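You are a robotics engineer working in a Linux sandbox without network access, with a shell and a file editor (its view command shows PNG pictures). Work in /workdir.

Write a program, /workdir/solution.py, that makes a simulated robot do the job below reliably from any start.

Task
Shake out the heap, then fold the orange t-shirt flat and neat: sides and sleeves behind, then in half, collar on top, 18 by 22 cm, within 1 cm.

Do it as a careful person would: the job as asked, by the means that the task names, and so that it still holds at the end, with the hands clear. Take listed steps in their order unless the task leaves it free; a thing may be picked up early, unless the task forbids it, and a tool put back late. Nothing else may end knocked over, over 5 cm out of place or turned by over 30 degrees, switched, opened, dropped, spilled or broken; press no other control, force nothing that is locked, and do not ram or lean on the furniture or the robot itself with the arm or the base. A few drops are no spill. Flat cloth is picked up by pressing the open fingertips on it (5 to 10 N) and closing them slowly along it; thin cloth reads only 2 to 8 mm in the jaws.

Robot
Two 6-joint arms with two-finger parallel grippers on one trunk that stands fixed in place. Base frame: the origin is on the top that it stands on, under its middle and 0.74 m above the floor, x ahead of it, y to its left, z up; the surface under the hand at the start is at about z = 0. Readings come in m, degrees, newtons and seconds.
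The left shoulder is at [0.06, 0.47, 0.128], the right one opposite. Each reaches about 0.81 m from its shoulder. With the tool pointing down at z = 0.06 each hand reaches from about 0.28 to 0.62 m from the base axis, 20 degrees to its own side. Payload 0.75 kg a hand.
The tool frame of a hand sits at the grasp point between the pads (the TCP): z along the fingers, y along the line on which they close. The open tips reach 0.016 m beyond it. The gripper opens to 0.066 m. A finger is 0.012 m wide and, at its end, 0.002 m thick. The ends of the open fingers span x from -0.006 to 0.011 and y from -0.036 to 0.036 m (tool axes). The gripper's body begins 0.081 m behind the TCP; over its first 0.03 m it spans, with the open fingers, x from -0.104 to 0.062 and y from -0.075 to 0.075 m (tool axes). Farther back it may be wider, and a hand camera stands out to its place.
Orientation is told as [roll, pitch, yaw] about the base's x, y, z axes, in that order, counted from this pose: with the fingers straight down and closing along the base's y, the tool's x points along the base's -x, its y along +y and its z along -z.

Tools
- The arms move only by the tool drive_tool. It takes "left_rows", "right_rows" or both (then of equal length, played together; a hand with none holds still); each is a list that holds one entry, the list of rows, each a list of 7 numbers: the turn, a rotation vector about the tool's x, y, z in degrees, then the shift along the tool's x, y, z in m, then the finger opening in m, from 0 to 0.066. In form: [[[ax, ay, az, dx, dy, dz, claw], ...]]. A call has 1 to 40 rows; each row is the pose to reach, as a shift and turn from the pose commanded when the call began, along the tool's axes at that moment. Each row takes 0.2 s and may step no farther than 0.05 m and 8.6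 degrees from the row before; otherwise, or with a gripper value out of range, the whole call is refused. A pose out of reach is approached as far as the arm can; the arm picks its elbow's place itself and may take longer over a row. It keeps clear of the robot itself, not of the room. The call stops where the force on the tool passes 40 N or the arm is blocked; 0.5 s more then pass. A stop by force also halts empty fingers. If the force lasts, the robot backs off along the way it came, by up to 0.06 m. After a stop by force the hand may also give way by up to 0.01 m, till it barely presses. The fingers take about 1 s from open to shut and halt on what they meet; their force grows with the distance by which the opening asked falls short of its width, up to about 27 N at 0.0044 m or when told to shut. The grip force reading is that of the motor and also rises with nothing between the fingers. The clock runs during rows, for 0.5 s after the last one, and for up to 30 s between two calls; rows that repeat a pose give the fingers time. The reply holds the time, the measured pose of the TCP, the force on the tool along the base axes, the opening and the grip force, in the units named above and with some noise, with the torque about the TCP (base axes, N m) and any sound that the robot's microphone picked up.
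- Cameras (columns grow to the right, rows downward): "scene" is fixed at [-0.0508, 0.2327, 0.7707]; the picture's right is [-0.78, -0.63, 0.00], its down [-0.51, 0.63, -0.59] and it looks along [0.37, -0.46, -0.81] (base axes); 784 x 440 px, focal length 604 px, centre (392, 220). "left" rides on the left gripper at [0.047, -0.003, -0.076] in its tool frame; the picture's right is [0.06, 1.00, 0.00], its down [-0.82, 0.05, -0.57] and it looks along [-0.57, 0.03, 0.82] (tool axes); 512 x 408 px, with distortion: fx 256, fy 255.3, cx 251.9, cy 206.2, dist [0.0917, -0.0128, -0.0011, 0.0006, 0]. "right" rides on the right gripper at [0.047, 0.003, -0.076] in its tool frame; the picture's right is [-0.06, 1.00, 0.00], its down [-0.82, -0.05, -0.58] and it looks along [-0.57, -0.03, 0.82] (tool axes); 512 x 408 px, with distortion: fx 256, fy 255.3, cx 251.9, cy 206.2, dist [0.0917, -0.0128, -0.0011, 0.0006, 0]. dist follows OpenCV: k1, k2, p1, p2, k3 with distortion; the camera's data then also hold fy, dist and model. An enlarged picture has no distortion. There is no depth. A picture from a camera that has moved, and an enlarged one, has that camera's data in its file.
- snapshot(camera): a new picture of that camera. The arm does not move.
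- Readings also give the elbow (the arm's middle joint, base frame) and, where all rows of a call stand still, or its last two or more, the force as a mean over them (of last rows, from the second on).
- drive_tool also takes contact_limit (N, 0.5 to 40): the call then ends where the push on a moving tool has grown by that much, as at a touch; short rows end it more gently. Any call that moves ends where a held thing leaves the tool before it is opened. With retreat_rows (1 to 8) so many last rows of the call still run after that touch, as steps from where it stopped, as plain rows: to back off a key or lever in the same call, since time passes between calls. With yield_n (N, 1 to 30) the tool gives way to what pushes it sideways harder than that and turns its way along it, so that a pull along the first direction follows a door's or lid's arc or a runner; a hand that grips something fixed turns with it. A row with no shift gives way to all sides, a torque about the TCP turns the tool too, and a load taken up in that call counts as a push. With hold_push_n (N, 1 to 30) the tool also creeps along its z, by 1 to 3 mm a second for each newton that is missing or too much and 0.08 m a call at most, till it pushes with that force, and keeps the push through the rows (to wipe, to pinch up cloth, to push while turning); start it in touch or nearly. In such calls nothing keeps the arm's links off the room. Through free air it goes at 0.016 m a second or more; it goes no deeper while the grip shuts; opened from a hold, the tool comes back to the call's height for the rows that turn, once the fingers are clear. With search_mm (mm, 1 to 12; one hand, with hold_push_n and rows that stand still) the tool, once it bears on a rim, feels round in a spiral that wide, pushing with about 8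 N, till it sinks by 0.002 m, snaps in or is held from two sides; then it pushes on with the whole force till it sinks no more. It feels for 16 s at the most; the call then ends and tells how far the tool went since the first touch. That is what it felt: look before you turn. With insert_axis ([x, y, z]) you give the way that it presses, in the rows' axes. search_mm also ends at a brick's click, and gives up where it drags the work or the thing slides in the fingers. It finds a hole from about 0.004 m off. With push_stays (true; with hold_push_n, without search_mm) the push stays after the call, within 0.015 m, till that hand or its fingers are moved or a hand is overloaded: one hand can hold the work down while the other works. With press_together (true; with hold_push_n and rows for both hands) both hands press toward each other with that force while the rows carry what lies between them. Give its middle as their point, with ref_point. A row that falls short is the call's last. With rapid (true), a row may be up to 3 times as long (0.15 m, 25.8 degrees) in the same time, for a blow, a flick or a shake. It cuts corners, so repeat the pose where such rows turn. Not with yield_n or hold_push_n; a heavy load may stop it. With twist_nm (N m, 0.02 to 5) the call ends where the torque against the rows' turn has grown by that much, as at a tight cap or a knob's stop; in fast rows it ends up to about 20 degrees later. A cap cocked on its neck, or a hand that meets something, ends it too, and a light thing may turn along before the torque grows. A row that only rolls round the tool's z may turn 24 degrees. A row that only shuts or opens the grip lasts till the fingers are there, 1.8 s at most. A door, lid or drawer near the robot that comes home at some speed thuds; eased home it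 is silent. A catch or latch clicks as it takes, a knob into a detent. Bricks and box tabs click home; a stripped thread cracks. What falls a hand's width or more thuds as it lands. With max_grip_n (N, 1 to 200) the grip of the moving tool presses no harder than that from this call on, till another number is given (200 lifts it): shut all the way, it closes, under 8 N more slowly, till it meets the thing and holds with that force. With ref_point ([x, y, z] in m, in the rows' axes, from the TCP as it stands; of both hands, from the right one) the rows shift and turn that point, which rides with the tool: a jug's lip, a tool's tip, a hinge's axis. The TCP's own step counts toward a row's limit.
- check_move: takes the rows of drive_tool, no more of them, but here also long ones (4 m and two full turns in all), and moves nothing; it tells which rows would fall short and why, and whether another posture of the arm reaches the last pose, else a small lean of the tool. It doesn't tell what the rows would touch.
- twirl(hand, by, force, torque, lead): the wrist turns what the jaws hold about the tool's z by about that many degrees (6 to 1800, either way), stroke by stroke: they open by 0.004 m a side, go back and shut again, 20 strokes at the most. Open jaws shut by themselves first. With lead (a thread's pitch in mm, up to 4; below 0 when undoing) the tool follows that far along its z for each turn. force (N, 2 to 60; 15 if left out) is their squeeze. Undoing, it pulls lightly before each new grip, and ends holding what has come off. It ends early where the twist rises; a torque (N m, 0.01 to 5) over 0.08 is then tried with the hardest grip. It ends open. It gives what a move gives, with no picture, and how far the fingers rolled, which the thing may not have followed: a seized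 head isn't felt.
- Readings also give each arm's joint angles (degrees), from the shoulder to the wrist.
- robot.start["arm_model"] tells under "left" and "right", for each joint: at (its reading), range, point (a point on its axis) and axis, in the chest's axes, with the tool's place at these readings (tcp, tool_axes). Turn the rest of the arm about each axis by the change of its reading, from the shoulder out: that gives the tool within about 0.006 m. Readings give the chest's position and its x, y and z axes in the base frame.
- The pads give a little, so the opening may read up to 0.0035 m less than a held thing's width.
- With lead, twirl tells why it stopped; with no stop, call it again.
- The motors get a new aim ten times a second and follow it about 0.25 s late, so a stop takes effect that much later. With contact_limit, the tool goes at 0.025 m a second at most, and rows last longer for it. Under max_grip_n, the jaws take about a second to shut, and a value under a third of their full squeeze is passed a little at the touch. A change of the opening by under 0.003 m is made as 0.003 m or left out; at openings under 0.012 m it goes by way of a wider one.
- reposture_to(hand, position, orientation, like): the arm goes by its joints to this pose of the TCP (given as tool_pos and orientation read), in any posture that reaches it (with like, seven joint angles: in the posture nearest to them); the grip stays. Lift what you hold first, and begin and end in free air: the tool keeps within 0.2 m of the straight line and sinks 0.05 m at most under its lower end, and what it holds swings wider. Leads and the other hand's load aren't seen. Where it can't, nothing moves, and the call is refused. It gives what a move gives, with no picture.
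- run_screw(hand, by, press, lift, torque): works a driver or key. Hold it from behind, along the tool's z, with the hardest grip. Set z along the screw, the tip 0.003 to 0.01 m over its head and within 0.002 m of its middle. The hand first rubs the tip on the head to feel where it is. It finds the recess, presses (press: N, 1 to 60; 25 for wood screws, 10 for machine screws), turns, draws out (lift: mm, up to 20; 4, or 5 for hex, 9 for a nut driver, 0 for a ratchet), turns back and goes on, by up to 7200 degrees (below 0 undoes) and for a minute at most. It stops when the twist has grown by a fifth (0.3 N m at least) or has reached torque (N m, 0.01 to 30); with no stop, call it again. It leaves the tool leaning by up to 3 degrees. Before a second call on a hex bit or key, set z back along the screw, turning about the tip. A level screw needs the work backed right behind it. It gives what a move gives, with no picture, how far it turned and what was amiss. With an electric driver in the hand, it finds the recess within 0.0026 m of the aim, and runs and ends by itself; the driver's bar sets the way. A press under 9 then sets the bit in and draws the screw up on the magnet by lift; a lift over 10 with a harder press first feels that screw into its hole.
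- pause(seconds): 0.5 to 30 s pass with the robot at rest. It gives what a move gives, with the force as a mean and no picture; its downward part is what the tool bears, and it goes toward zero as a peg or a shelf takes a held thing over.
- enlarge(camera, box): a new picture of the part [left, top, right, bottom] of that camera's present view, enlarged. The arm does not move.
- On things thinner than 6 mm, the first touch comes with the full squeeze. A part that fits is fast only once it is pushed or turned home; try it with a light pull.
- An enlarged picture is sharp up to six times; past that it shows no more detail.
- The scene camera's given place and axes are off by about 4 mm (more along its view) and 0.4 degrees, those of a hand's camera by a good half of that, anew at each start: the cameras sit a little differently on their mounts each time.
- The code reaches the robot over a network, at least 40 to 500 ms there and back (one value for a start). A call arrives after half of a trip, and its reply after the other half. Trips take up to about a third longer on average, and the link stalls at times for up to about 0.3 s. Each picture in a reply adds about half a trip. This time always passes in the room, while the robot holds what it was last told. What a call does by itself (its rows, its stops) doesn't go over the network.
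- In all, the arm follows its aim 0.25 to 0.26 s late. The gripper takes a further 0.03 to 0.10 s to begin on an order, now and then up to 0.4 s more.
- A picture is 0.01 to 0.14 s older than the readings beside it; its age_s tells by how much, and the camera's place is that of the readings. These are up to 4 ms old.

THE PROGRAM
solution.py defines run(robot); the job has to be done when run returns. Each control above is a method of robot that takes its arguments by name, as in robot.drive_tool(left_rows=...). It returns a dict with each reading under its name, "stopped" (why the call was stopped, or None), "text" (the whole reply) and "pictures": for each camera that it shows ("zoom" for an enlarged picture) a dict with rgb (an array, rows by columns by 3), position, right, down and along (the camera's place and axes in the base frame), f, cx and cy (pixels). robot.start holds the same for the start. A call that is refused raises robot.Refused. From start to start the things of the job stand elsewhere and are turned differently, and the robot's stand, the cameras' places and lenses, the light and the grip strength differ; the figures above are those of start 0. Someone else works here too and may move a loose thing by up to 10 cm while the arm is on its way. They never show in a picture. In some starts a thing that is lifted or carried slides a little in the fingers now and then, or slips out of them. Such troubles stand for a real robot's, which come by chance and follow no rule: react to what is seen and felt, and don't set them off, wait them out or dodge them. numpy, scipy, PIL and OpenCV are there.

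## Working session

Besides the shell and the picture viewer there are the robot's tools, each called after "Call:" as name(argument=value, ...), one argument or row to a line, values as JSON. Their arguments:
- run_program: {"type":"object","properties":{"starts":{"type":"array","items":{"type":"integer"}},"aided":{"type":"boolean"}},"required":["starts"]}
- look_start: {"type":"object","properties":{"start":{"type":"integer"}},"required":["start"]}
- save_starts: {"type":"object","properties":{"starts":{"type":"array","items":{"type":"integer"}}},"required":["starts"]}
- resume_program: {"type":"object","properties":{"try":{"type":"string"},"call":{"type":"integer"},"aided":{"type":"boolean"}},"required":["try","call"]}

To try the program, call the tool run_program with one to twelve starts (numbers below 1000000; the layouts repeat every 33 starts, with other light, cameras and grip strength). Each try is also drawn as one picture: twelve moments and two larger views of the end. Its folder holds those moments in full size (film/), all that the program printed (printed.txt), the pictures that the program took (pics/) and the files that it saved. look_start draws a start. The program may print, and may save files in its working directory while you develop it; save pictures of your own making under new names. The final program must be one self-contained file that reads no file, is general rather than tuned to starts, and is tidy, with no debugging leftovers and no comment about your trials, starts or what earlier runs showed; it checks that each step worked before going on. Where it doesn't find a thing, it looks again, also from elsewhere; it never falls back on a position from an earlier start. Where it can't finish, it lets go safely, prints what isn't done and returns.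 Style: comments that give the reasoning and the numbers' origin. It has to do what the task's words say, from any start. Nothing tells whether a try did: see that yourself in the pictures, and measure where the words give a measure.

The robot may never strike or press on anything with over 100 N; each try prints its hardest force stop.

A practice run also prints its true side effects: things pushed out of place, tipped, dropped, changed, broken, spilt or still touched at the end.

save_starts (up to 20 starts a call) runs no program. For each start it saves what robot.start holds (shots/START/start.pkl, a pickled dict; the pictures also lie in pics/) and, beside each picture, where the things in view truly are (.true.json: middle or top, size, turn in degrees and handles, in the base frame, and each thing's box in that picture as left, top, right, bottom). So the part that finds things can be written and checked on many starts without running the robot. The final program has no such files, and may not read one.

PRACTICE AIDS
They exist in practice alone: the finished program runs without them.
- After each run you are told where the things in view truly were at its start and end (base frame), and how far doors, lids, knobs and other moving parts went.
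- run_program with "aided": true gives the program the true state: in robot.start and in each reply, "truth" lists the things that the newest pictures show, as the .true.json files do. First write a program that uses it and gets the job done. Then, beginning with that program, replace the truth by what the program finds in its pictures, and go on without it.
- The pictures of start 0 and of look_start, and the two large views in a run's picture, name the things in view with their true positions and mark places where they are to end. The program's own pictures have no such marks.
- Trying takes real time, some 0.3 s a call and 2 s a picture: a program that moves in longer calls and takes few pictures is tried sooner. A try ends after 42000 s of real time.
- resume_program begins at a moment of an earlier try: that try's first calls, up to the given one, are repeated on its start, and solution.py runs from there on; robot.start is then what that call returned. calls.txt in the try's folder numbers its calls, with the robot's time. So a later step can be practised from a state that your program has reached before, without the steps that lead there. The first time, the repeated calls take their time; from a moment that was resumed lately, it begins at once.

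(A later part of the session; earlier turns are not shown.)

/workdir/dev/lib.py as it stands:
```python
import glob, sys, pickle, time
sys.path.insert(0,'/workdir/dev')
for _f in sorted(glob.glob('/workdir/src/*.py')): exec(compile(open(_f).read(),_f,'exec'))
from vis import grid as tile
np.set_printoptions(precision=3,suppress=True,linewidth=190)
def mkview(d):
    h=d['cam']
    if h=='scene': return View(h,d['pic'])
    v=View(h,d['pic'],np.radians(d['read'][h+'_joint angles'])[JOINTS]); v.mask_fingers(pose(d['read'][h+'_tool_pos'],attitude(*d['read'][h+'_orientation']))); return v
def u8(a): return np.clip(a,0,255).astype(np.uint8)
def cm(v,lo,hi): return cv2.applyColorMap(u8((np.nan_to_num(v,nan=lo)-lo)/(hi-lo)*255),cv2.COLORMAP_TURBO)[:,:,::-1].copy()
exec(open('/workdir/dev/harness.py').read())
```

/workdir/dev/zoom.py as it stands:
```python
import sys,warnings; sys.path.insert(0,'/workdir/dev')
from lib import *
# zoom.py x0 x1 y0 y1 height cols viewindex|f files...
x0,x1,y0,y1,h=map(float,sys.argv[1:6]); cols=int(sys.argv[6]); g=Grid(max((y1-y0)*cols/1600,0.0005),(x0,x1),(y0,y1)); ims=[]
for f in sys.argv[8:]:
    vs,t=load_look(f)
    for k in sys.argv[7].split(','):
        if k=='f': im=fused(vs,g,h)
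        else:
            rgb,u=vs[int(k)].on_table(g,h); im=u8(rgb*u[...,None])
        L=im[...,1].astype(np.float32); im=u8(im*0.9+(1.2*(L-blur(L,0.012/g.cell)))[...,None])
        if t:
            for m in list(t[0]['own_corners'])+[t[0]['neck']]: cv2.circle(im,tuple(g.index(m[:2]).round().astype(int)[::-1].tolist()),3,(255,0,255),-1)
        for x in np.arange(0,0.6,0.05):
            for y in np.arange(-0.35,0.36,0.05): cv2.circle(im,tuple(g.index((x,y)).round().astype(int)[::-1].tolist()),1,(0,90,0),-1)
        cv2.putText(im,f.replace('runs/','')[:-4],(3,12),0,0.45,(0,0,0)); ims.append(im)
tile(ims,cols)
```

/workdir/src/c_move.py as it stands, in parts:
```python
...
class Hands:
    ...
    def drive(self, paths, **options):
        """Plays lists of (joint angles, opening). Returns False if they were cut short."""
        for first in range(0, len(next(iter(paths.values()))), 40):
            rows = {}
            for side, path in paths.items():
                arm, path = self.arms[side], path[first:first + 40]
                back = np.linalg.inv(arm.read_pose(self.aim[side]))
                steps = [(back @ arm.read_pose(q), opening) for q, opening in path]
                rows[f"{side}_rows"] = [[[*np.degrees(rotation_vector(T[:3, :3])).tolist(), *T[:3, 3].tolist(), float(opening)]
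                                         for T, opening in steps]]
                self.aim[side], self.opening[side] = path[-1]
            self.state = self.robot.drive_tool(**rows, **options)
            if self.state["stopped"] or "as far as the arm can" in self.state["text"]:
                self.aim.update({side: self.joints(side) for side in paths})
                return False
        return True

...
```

View /tmp/m.png

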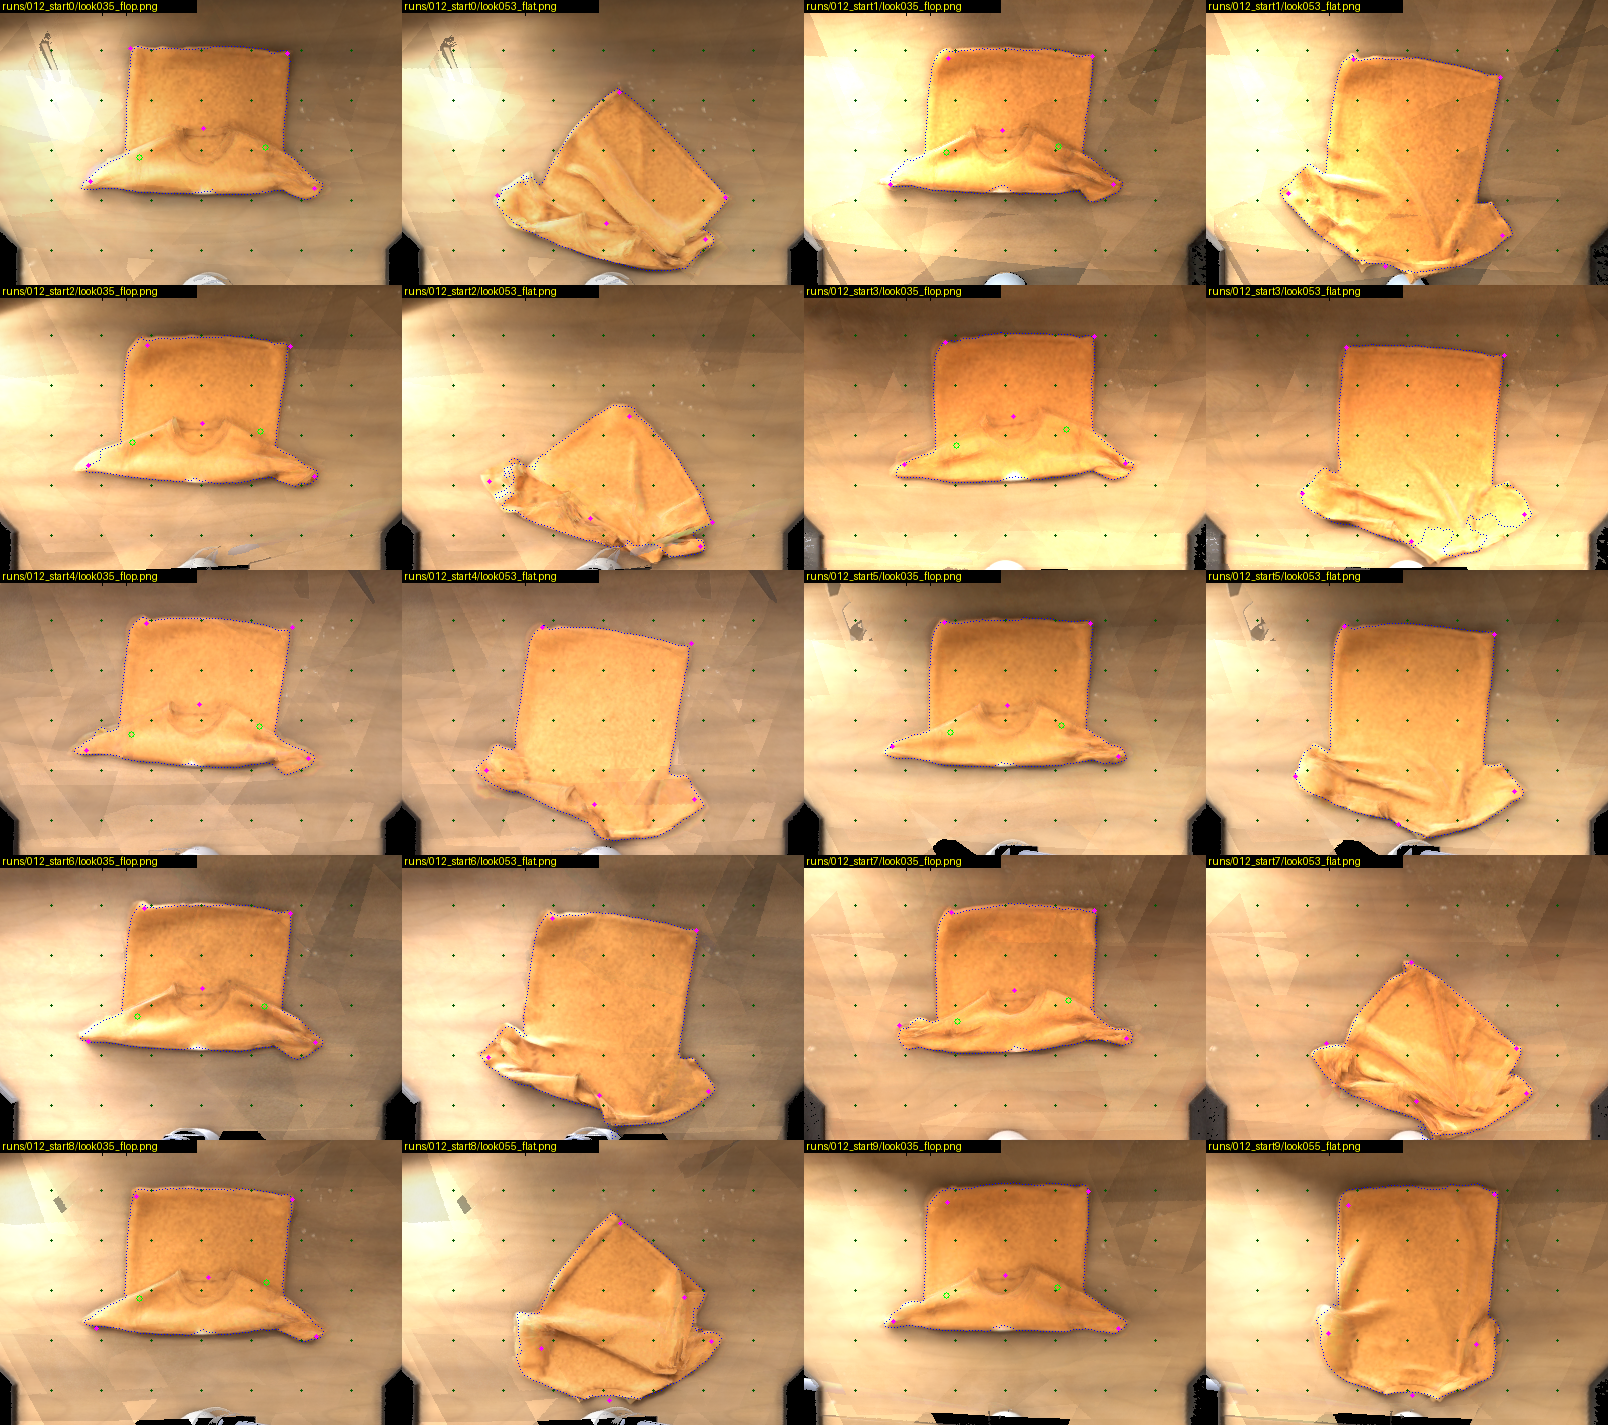

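```bash
cd /workdir; python3 dev/zoom.py 0.03 0.55 -0.26 0.26 0.008 3 f runs/012_start5/look*{flat,side,end}.pkl runs/012_start{1,6}/look*side.pkl; grep -A2 "rows=1 " runs/012_start{1,3,5,0,2,4,6}/log.txt | grep -v "^--" | sed -e 's/runs.012_//' -e 's/log.txt//' -e 's/drive_tool//' -e 's/lag.*//' | cut -c1-140 | head -90
```

```text
start1/:#18  rows=1 {'max_grip_n': 25} t=29.7 real=58/137 stopped=None
start1/-    l tips [220.022  76.697   3.197] off [-0.3 -0.3  2.1] F [-1.2, 0.9, 14.8] w 0.0032 33.2 
start1/-    r tips [388.252 -54.452   2.9  ] off [ 2.2 -1.4  1.8] F [-1.7, -3.1, 10.4] w 0.0046 25.3 
start1/:#38  rows=1 {'max_grip_n': 25} t=67.8 real=57/567 stopped=None
start1/-    l tips [296.859 116.053   6.094] off [ 0.1 -1.8  2. ] F [0.0, 0.6, 10.7] w 0.0026 24.8 
start1/-    r tips [ 305.842 -102.618    6.   ] off [-2.7  2.8  1.9] F [-1.5, 0.1, 9.3] w 0.0025 32.6 
start1/:#57  rows=1 {'max_grip_n': 25} t=106.0 real=28/1089 stopped=None
start1/-    l tips [226.338 234.787   3.253] off [ 1.4 -1.8  3.6] F [-0.9, 1.1, 12.2] w 0.0022 32.4 
start1/-roll 24.0
start1/:#62  rows=1 {'max_grip_n': 25} t=119.5 real=33/1256 stopped=None
start1/-    l tips [478.117 120.57    6.491] off [-0.1 -4.4  4.1] F [-0.3, -0.4, 9.0] w 0.002 32.6 
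start1/-roll 12.0
start1/:#81  rows=1 {'max_grip_n': 25} t=154.0 real=29/1619 stopped=None
start1/-    r tips [ 143.527 -191.997    3.898] off [0.9 5.2 4.2] F [-0.2, 1.6, 13.1] w 0.0024 33.0 
start1/-roll 12.0
start3/:#18  rows=1 {'max_grip_n': 25} t=29.5 real=41/116 stopped=None
start3/-    l tips [216.284  85.3     1.44 ] off [-3.9 -1.1  0.4] F [-1.0, -2.8, 8.9] w 0.0028 28.9 
start3/-    r tips [380.419 -46.78    2.635] off [-1.6 -1.1  1.6] F [-6.4, -7.0, 10.5] w 0.0034 28.6 
start3/:#38  rows=1 {'max_grip_n': 25} t=64.2 real=41/537 stopped=None
start3/-    l tips [277.506  98.809   6.51 ] off [-2.5  0.3 -0.6] F [-0.7, -2.0, 5.3] w 0.0025 23.1 
start3/-    r tips [ 312.898 -123.115    5.412] off [ 0.4 -0.2 -1.7] F [0.8, 2.5, 6.0] w 0.0025 28.5 
start3/:#57  rows=1 {'max_grip_n': 25} t=97.2 real=42/772 stopped=None
start3/-    l tips [190.927 194.959   2.021] off [ 0.4 -2.1  2.3] F [-0.7, 2.2, 10.8] w 0.0034 29.2 
start3/-roll 24.0
start5/:#18  rows=1 {'max_grip_n': 25} t=30.6 real=123/189 stopped=None
start5/-    l tips [191.767 196.065   3.822] off [ 3.  -1.1  2.8] F [1.8, 1.9, 8.0] w 0.0054 3.5 
start5/-    r tips [237.226  -4.844   2.459] off [-1.7 -2.   1.4] F [0.3, -0.7, 11.4] w 0.0063 6.8 
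start5/:#38  rows=1 {'max_grip_n': 25} t=68.8 real=127/681 stopped=None
start5/-    l tips [275.866 108.181   5.949] off [ 0.1 -1.2  1.9] F [-0.1, -2.3, 9.1] w 0.0039 7.2 
start5/-    r tips [ 288.694 -110.177    5.849] off [-1.5  1.9  1.8] F [-2.7, -2.3, 8.1] w 0.0039 6.3 
start5/:#57  rows=1 {'max_grip_n': 25} t=99.2 real=23/884 stopped=None
start5/-    l tips [214.297 201.762   2.647] off [ 0.9 -2.8  3. ] F [-1.3, -0.3, 11.7] w 0.0045 22.8 
start5/-roll 0
start5/:#62  rows=1 {'max_grip_n': 25} t=110.2 real=18/996 stopped=None
start5/-    l tips [475.516 130.113   6.271] off [-0.9 -3.1  3.9] F [-2.2, 0.8, 8.5] w 0.0 18.1 
start5/-roll 0
start5/:#81  rows=1 {'max_grip_n': 25} t=140.4 real=18/1115 stopped=None
start5/-    r tips [ 163.243 -213.188    2.784] off [1.8 5.3 3.1] F [1.1, 1.8, 10.2] w 0.0027 22.8 
start5/-roll 0
start5/:#86  rows=1 {'max_grip_n': 25} t=153.1 real=3/1224 stopped=None
start5/-    r tips [ 441.848 -162.528    4.192] off [-3.8  3.2  1.8] F [-2.4, -0.5, 9.5] w 0.0 17.3 
start5/-roll 0
start5/:#104  rows=1 {'max_grip_n': 25} t=182.3 real=28/1382 stopped=None
start5/-    l tips [123.502  90.1     5.285] off [ 1.4 -0.8  1.9] F [-0.5, -1.3, 6.6] w 0.0033 22.7 
start5/-    r tips [175.857 -80.411   4.04 ] off [-0.  -0.1  0.7] F [0.8, -2.3, 7.8] w 0.0 17.9 
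start0/:#18  rows=1 {} t=27.5 real=119/182 stopped=None
start0/-    l tips [143.059  -0.373   2.482] off [-10.3  -2.5   1.4] F [-1.9, -0.3, 8.1] w 0.0033 10.2 
start0/-    r tips [ 255.387 -179.304    2.234] off [-0.9 -0.7  1.2] F [-1.0, -1.7, 12.5] w 0.0041 27.0 
start0/:#38  rows=1 {} t=62.4 real=147/671 stopped=None
start0/-    l tips [283.258 123.64    5.384] off [-2.7 -0.2  1.3] F [-3.1, 2.4, 8.2] w 0.0067 4.5 
start0/-    r tips [ 305.326 -126.744    5.337] off [-0.3  1.8  1.3] F [-0.2, 0.3, 9.2] w 0.003 26.8 
start2/:#18  rows=1 {} t=33.8 real=145/226 stopped=None
start2/-    l tips [134.693 167.135   1.572] off [ 1.4 -0.6  0.5] F [0.5, 2.8, 7.0] w 0.0041 3.8 
start2/-    r tips [275.191  10.923   1.431] off [ 4.  -1.5  0.4] F [2.1, -0.3, 7.6] w 0.0043 33.0 
start2/:#38  rows=1 {} t=75.1 real=144/719 stopped=None
start2/-    l tips [284.853 138.958   5.347] off [-1.3  0.5 -1.7] F [1.3, -0.6, 7.6] w 0.003 7.5 
start2/-    r tips [ 307.276 -120.291    4.824] off [ 0.1 -2.9 -2.2] F [1.0, -1.4, 4.6] w 0.0024 33.4 
start4/:#18  rows=1 {} t=35.2 real=128/210 stopped=None
start4/-    l tips [238.114  79.095   0.837] off [ 2.7  2.  -0.2] F [-0.7, 1.9, 7.4] w 0.0035 7.8 
start4/-    r tips [359.137 -93.325   0.33 ] off [ 2.1 -1.3 -0.7] F [-0.6, -1.0, 7.7] w 0.0067 3.9 
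start4/:#38  rows=1 {} t=77.4 real=76/672 stopped=None
start4/-    l tips [271.647 139.906   4.359] off [-1.2 -0.1  0.3] F [1.0, -2.0, 7.8] w 0.0041 32.9 
start4/-    r tips [ 285.095 -113.789    3.801] off [-3.5  1.4 -0.3] F [-3.7, -2.6, 6.7] w 0.0024 33.2 
start4/:#57  rows=1 {} t=118.4 real=93/970 stopped=None
start4/-    l tips [216.067 230.538   2.014] off [ 0.2 -3.6  2.3] F [0.6, -1.4, 11.6] w 0.0032 5.4 
start4/-roll 40
start6/:#18  rows=1 {} t=30.3 real=129/201 stopped=None
start6/-    l tips [250.237  60.472   2.125] off [-5.1 -0.5  1.1] F [-3.6, 2.6, 8.4] w 0.0034 9.4 
start6/-    r tips [ 376.155 -114.723   -0.218] off [ 1.1 -2.5 -1.3] F [-1.6, -3.0, 5.6] w 0.0046 14.5 
start6/:#38  rows=1 {} t=69.4 real=125/678 stopped=None
start6/-    l tips [277.439 129.487   5.166] off [-0.5  0.8 -1.9] F [1.0, -1.4, 7.3] w 0.0065 2.9 
start6/-    r tips [ 297.06  -128.079    4.589] off [-1.1 -2.8 -2.5] F [0.6, 0.0, 5.1] w 0.0023 24.7 
start6/:#57  rows=1 {} t=104.9 real=68/916 stopped=None
start6/-    l tips [215.082 223.527   2.17 ] off [ 1.3 -1.9  2.5] F [-1.5, 2.4, 10.8] w 0.0057 2.6 
start6/-roll 24.0
start6/:#62  rows=1 {} t=116.5 real=2/1013 stopped=None
start6/-    l tips [422.853 125.311   3.165] off [-3.6 -3.3  0.8] F [-0.7, -1.8, 8.9] w 0.0 20.0 
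start6/-roll 24.0
start6/:#81  rows=1 {} t=147.7 real=18/1111 stopped=None
start6/-    r tips [ 139.66  -206.04     1.331] off [-0.   3.2  1.6] F [-1.1, 1.3, 11.5] w 0.0034 25.4 
start6/-roll 12.0
```

View /tmp/m.png

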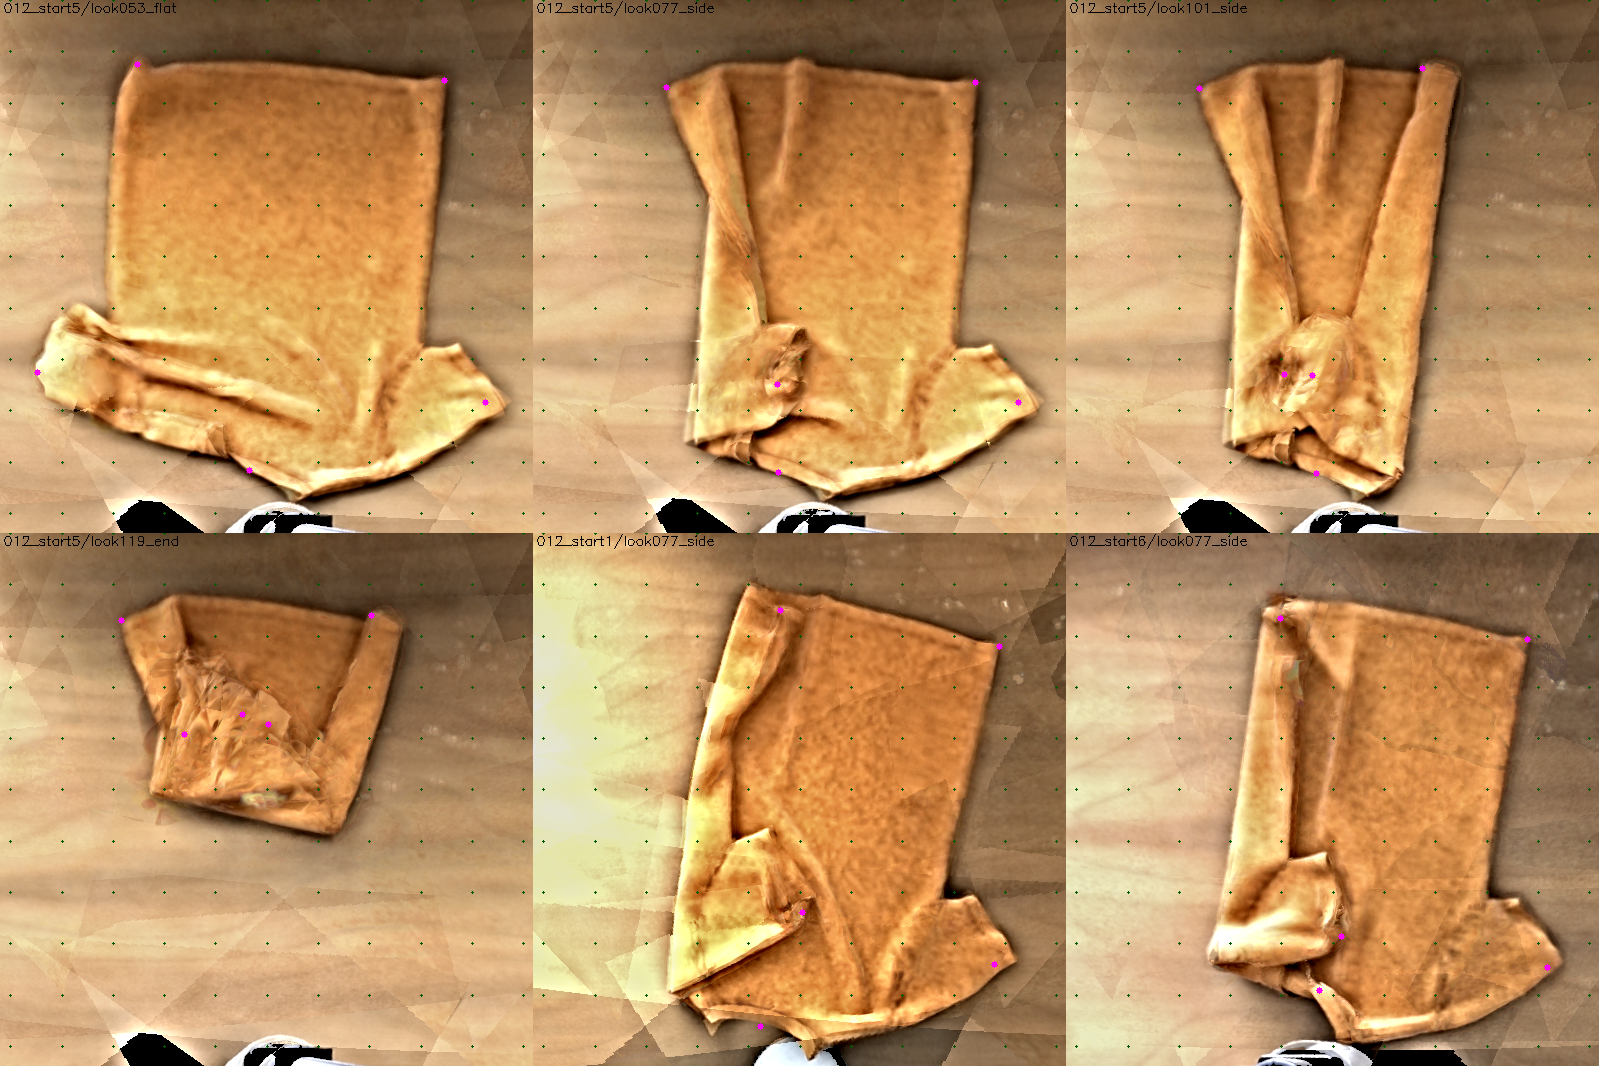

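```bash
cd /workdir; ls; ls runs | tail -40; wc -l src/*.py dev/*.py; cat src/a_kin.py
```

```text
dev
pics
runs
shots
solution.py
src
start0
002_start1
004_start0
005_start0
006_start0
007_start0
008_start0
009_start0
010_start1
010_start13
010_start2
010_start21
011_start0
011_start1
011_start13
011_start14
011_start2
011_start20
011_start23
011_start3
012_start0
012_start1
012_start10
012_start11
012_start2
012_start3
012_start4
012_start5
012_start6
012_start7
012_start8
012_start9
  111 src/a_kin.py
  268 src/b_cal.py
  119 src/c_move.py
   82 src/d_see.py
   29 src/e_eyes.py
   64 dev/ba0.py
   49 dev/ba1.py
   29 dev/ba2.py
   56 dev/base0.py
   67 dev/harness.py
   27 dev/kin.py
   12 dev/lib.py
   17 dev/mont.py
   17 dev/views.py
   33 dev/vis.py
   49 dev/x1.py
  106 dev/x2.py
   17 dev/zoom.py
 1152 total
import cv2
import numpy as np
from scipy import ndimage

SIDES = ("left", "right")
SIGN = {"left": 1.0, "right": -1.0}       # the side of the base's y axis that an arm stands on
JOINTS = [0, 1, 3, 4, 5, 6]               # the third of the seven listed joints is a dummy
TIP = 0.016                               # the fingertips reach this far beyond the TCP
WIDE = 0.066                              # the fingers' full opening
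UP = np.array([0.0, 0.0, 1.0])


class Unfinished(Exception):
    """The job cannot be taken further; the text says what is missing."""


# ---------------------------------------------------------------- geometry

def unit(v):
    v = np.asarray(v, float)
    return v / max(np.linalg.norm(v), 1e-12)


def rotation(vector):
    return cv2.Rodrigues(np.asarray(vector, float))[0]


def rotation_vector(R):
    return cv2.Rodrigues(np.ascontiguousarray(R))[0].ravel()


def pose(position, R):
    T = np.eye(4)
    T[:3, :3], T[:3, 3] = R, position
    return T


def attitude(roll, pitch, yaw):
    """Tool axes for an orientation as the robot tells it, in degrees."""
    a, b, c = np.radians([roll, pitch, yaw])
    return rotation([0, 0, c]) @ rotation([0, b, 0]) @ rotation([a, 0, 0]) @ np.diag([-1.0, 1.0, -1.0])


def gap(A, B):
    """Distance (m) and angle (degrees) between two poses."""
    turn = rotation_vector(A[:3, :3].T @ B[:3, :3])
    return np.linalg.norm(A[:3, 3] - B[:3, 3]), np.degrees(np.linalg.norm(turn))


def between(A, B, share):
    turn = rotation_vector(A[:3, :3].T @ B[:3, :3])
    return pose(A[:3, 3] + share * (B[:3, 3] - A[:3, 3]), A[:3, :3] @ rotation(share * turn))


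class Arm:
    """One arm's kinematics from robot.start. Joint angles are in radians.

    `offset` is what the true joint angles have beyond the readings; Calibration finds it.
    """

    def __init__(self, start, side):
        model, chest = start["arm_model"][side], np.array(start["chest position"])
        self.rest = np.radians(model["at"])[JOINTS]
        self.points = np.array(model["point"])[JOINTS] + chest
        self.axes = np.array([unit(a) for a in np.array(model["axis"])[JOINTS]])
        u, _, vt = np.linalg.svd(np.array(model["tool_axes"]).T)
        self.tool = pose(np.array(model["tcp"]) + chest, u @ vt)
        self.shoulder = self.points[1]
        self.offset = np.zeros(6)
        # Keep 3 degrees off the joints' ends, and the elbow bent by 20 degrees or more:
        # it is straight at 11, where a small step of the tool needs a large one of the joints.
        self.low, self.high = np.radians(np.array(model["range"])[JOINTS] + [3.0, -3.0]).T
        self.low[2] = np.radians(20.0)

    def chain(self, q):
        """The tool's pose, and each joint's point and axis."""
        T, points, axes = np.eye(4), np.empty((6, 3)), np.empty((6, 3))
        for j in range(6):
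            points[j] = T[:3, :3] @ self.points[j] + T[:3, 3]
            axes[j] = T[:3, :3] @ self.axes[j]
            R = rotation(self.axes[j] * (q[j] - self.rest[j]))
            T = T @ pose(self.points[j] - R @ self.points[j], R)
        return T @ self.tool, points, axes

    def read_pose(self, q):
        return self.chain(q)[0]

    def true_pose(self, q):
        return self.chain(q + self.offset)[0]

    def solve(self, goal, q, true=True):
        """Joint readings near q that put the tool at goal, or None if it is out of reach."""
        offset = self.offset if true else 0.0
        for _ in range(40):
            T, points, axes = self.chain(q + offset)
            error = np.r_[goal[:3, 3] - T[:3, 3], 0.2 * rotation_vector(goal[:3, :3] @ T[:3, :3].T)]
            if np.linalg.norm(error) < 2e-4:
                return q
            J = np.vstack([np.cross(axes, T[:3, 3] - points).T, 0.2 * axes.T])
            step = np.linalg.solve(J.T @ J + 2e-5 * np.eye(6), J.T @ error)
            q = np.clip(q + step * min(1.0, 0.4 / np.abs(step).max()), self.low, self.high)
        return None

    def reach(self, goal, true=True):
        """Joint readings for goal in the usual posture (elbow up, wrist bent down), or None."""
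        out = goal[:2, 3] - self.shoulder[:2]
        handed = -np.sign(self.axes[0][2])            # 1 where the waist turns clockwise
        waist = -handed * np.arctan2(out[1], out[0])
        yaw = np.arctan2(-goal[0, 1], goal[1, 1])
        roll = (waist + handed * yaw + np.pi) % (2 * np.pi) - np.pi
        return self.solve(goal, np.clip([waist, 0.2, 1.4, 0.0, 1.3, roll], self.low, self.high), true)
```

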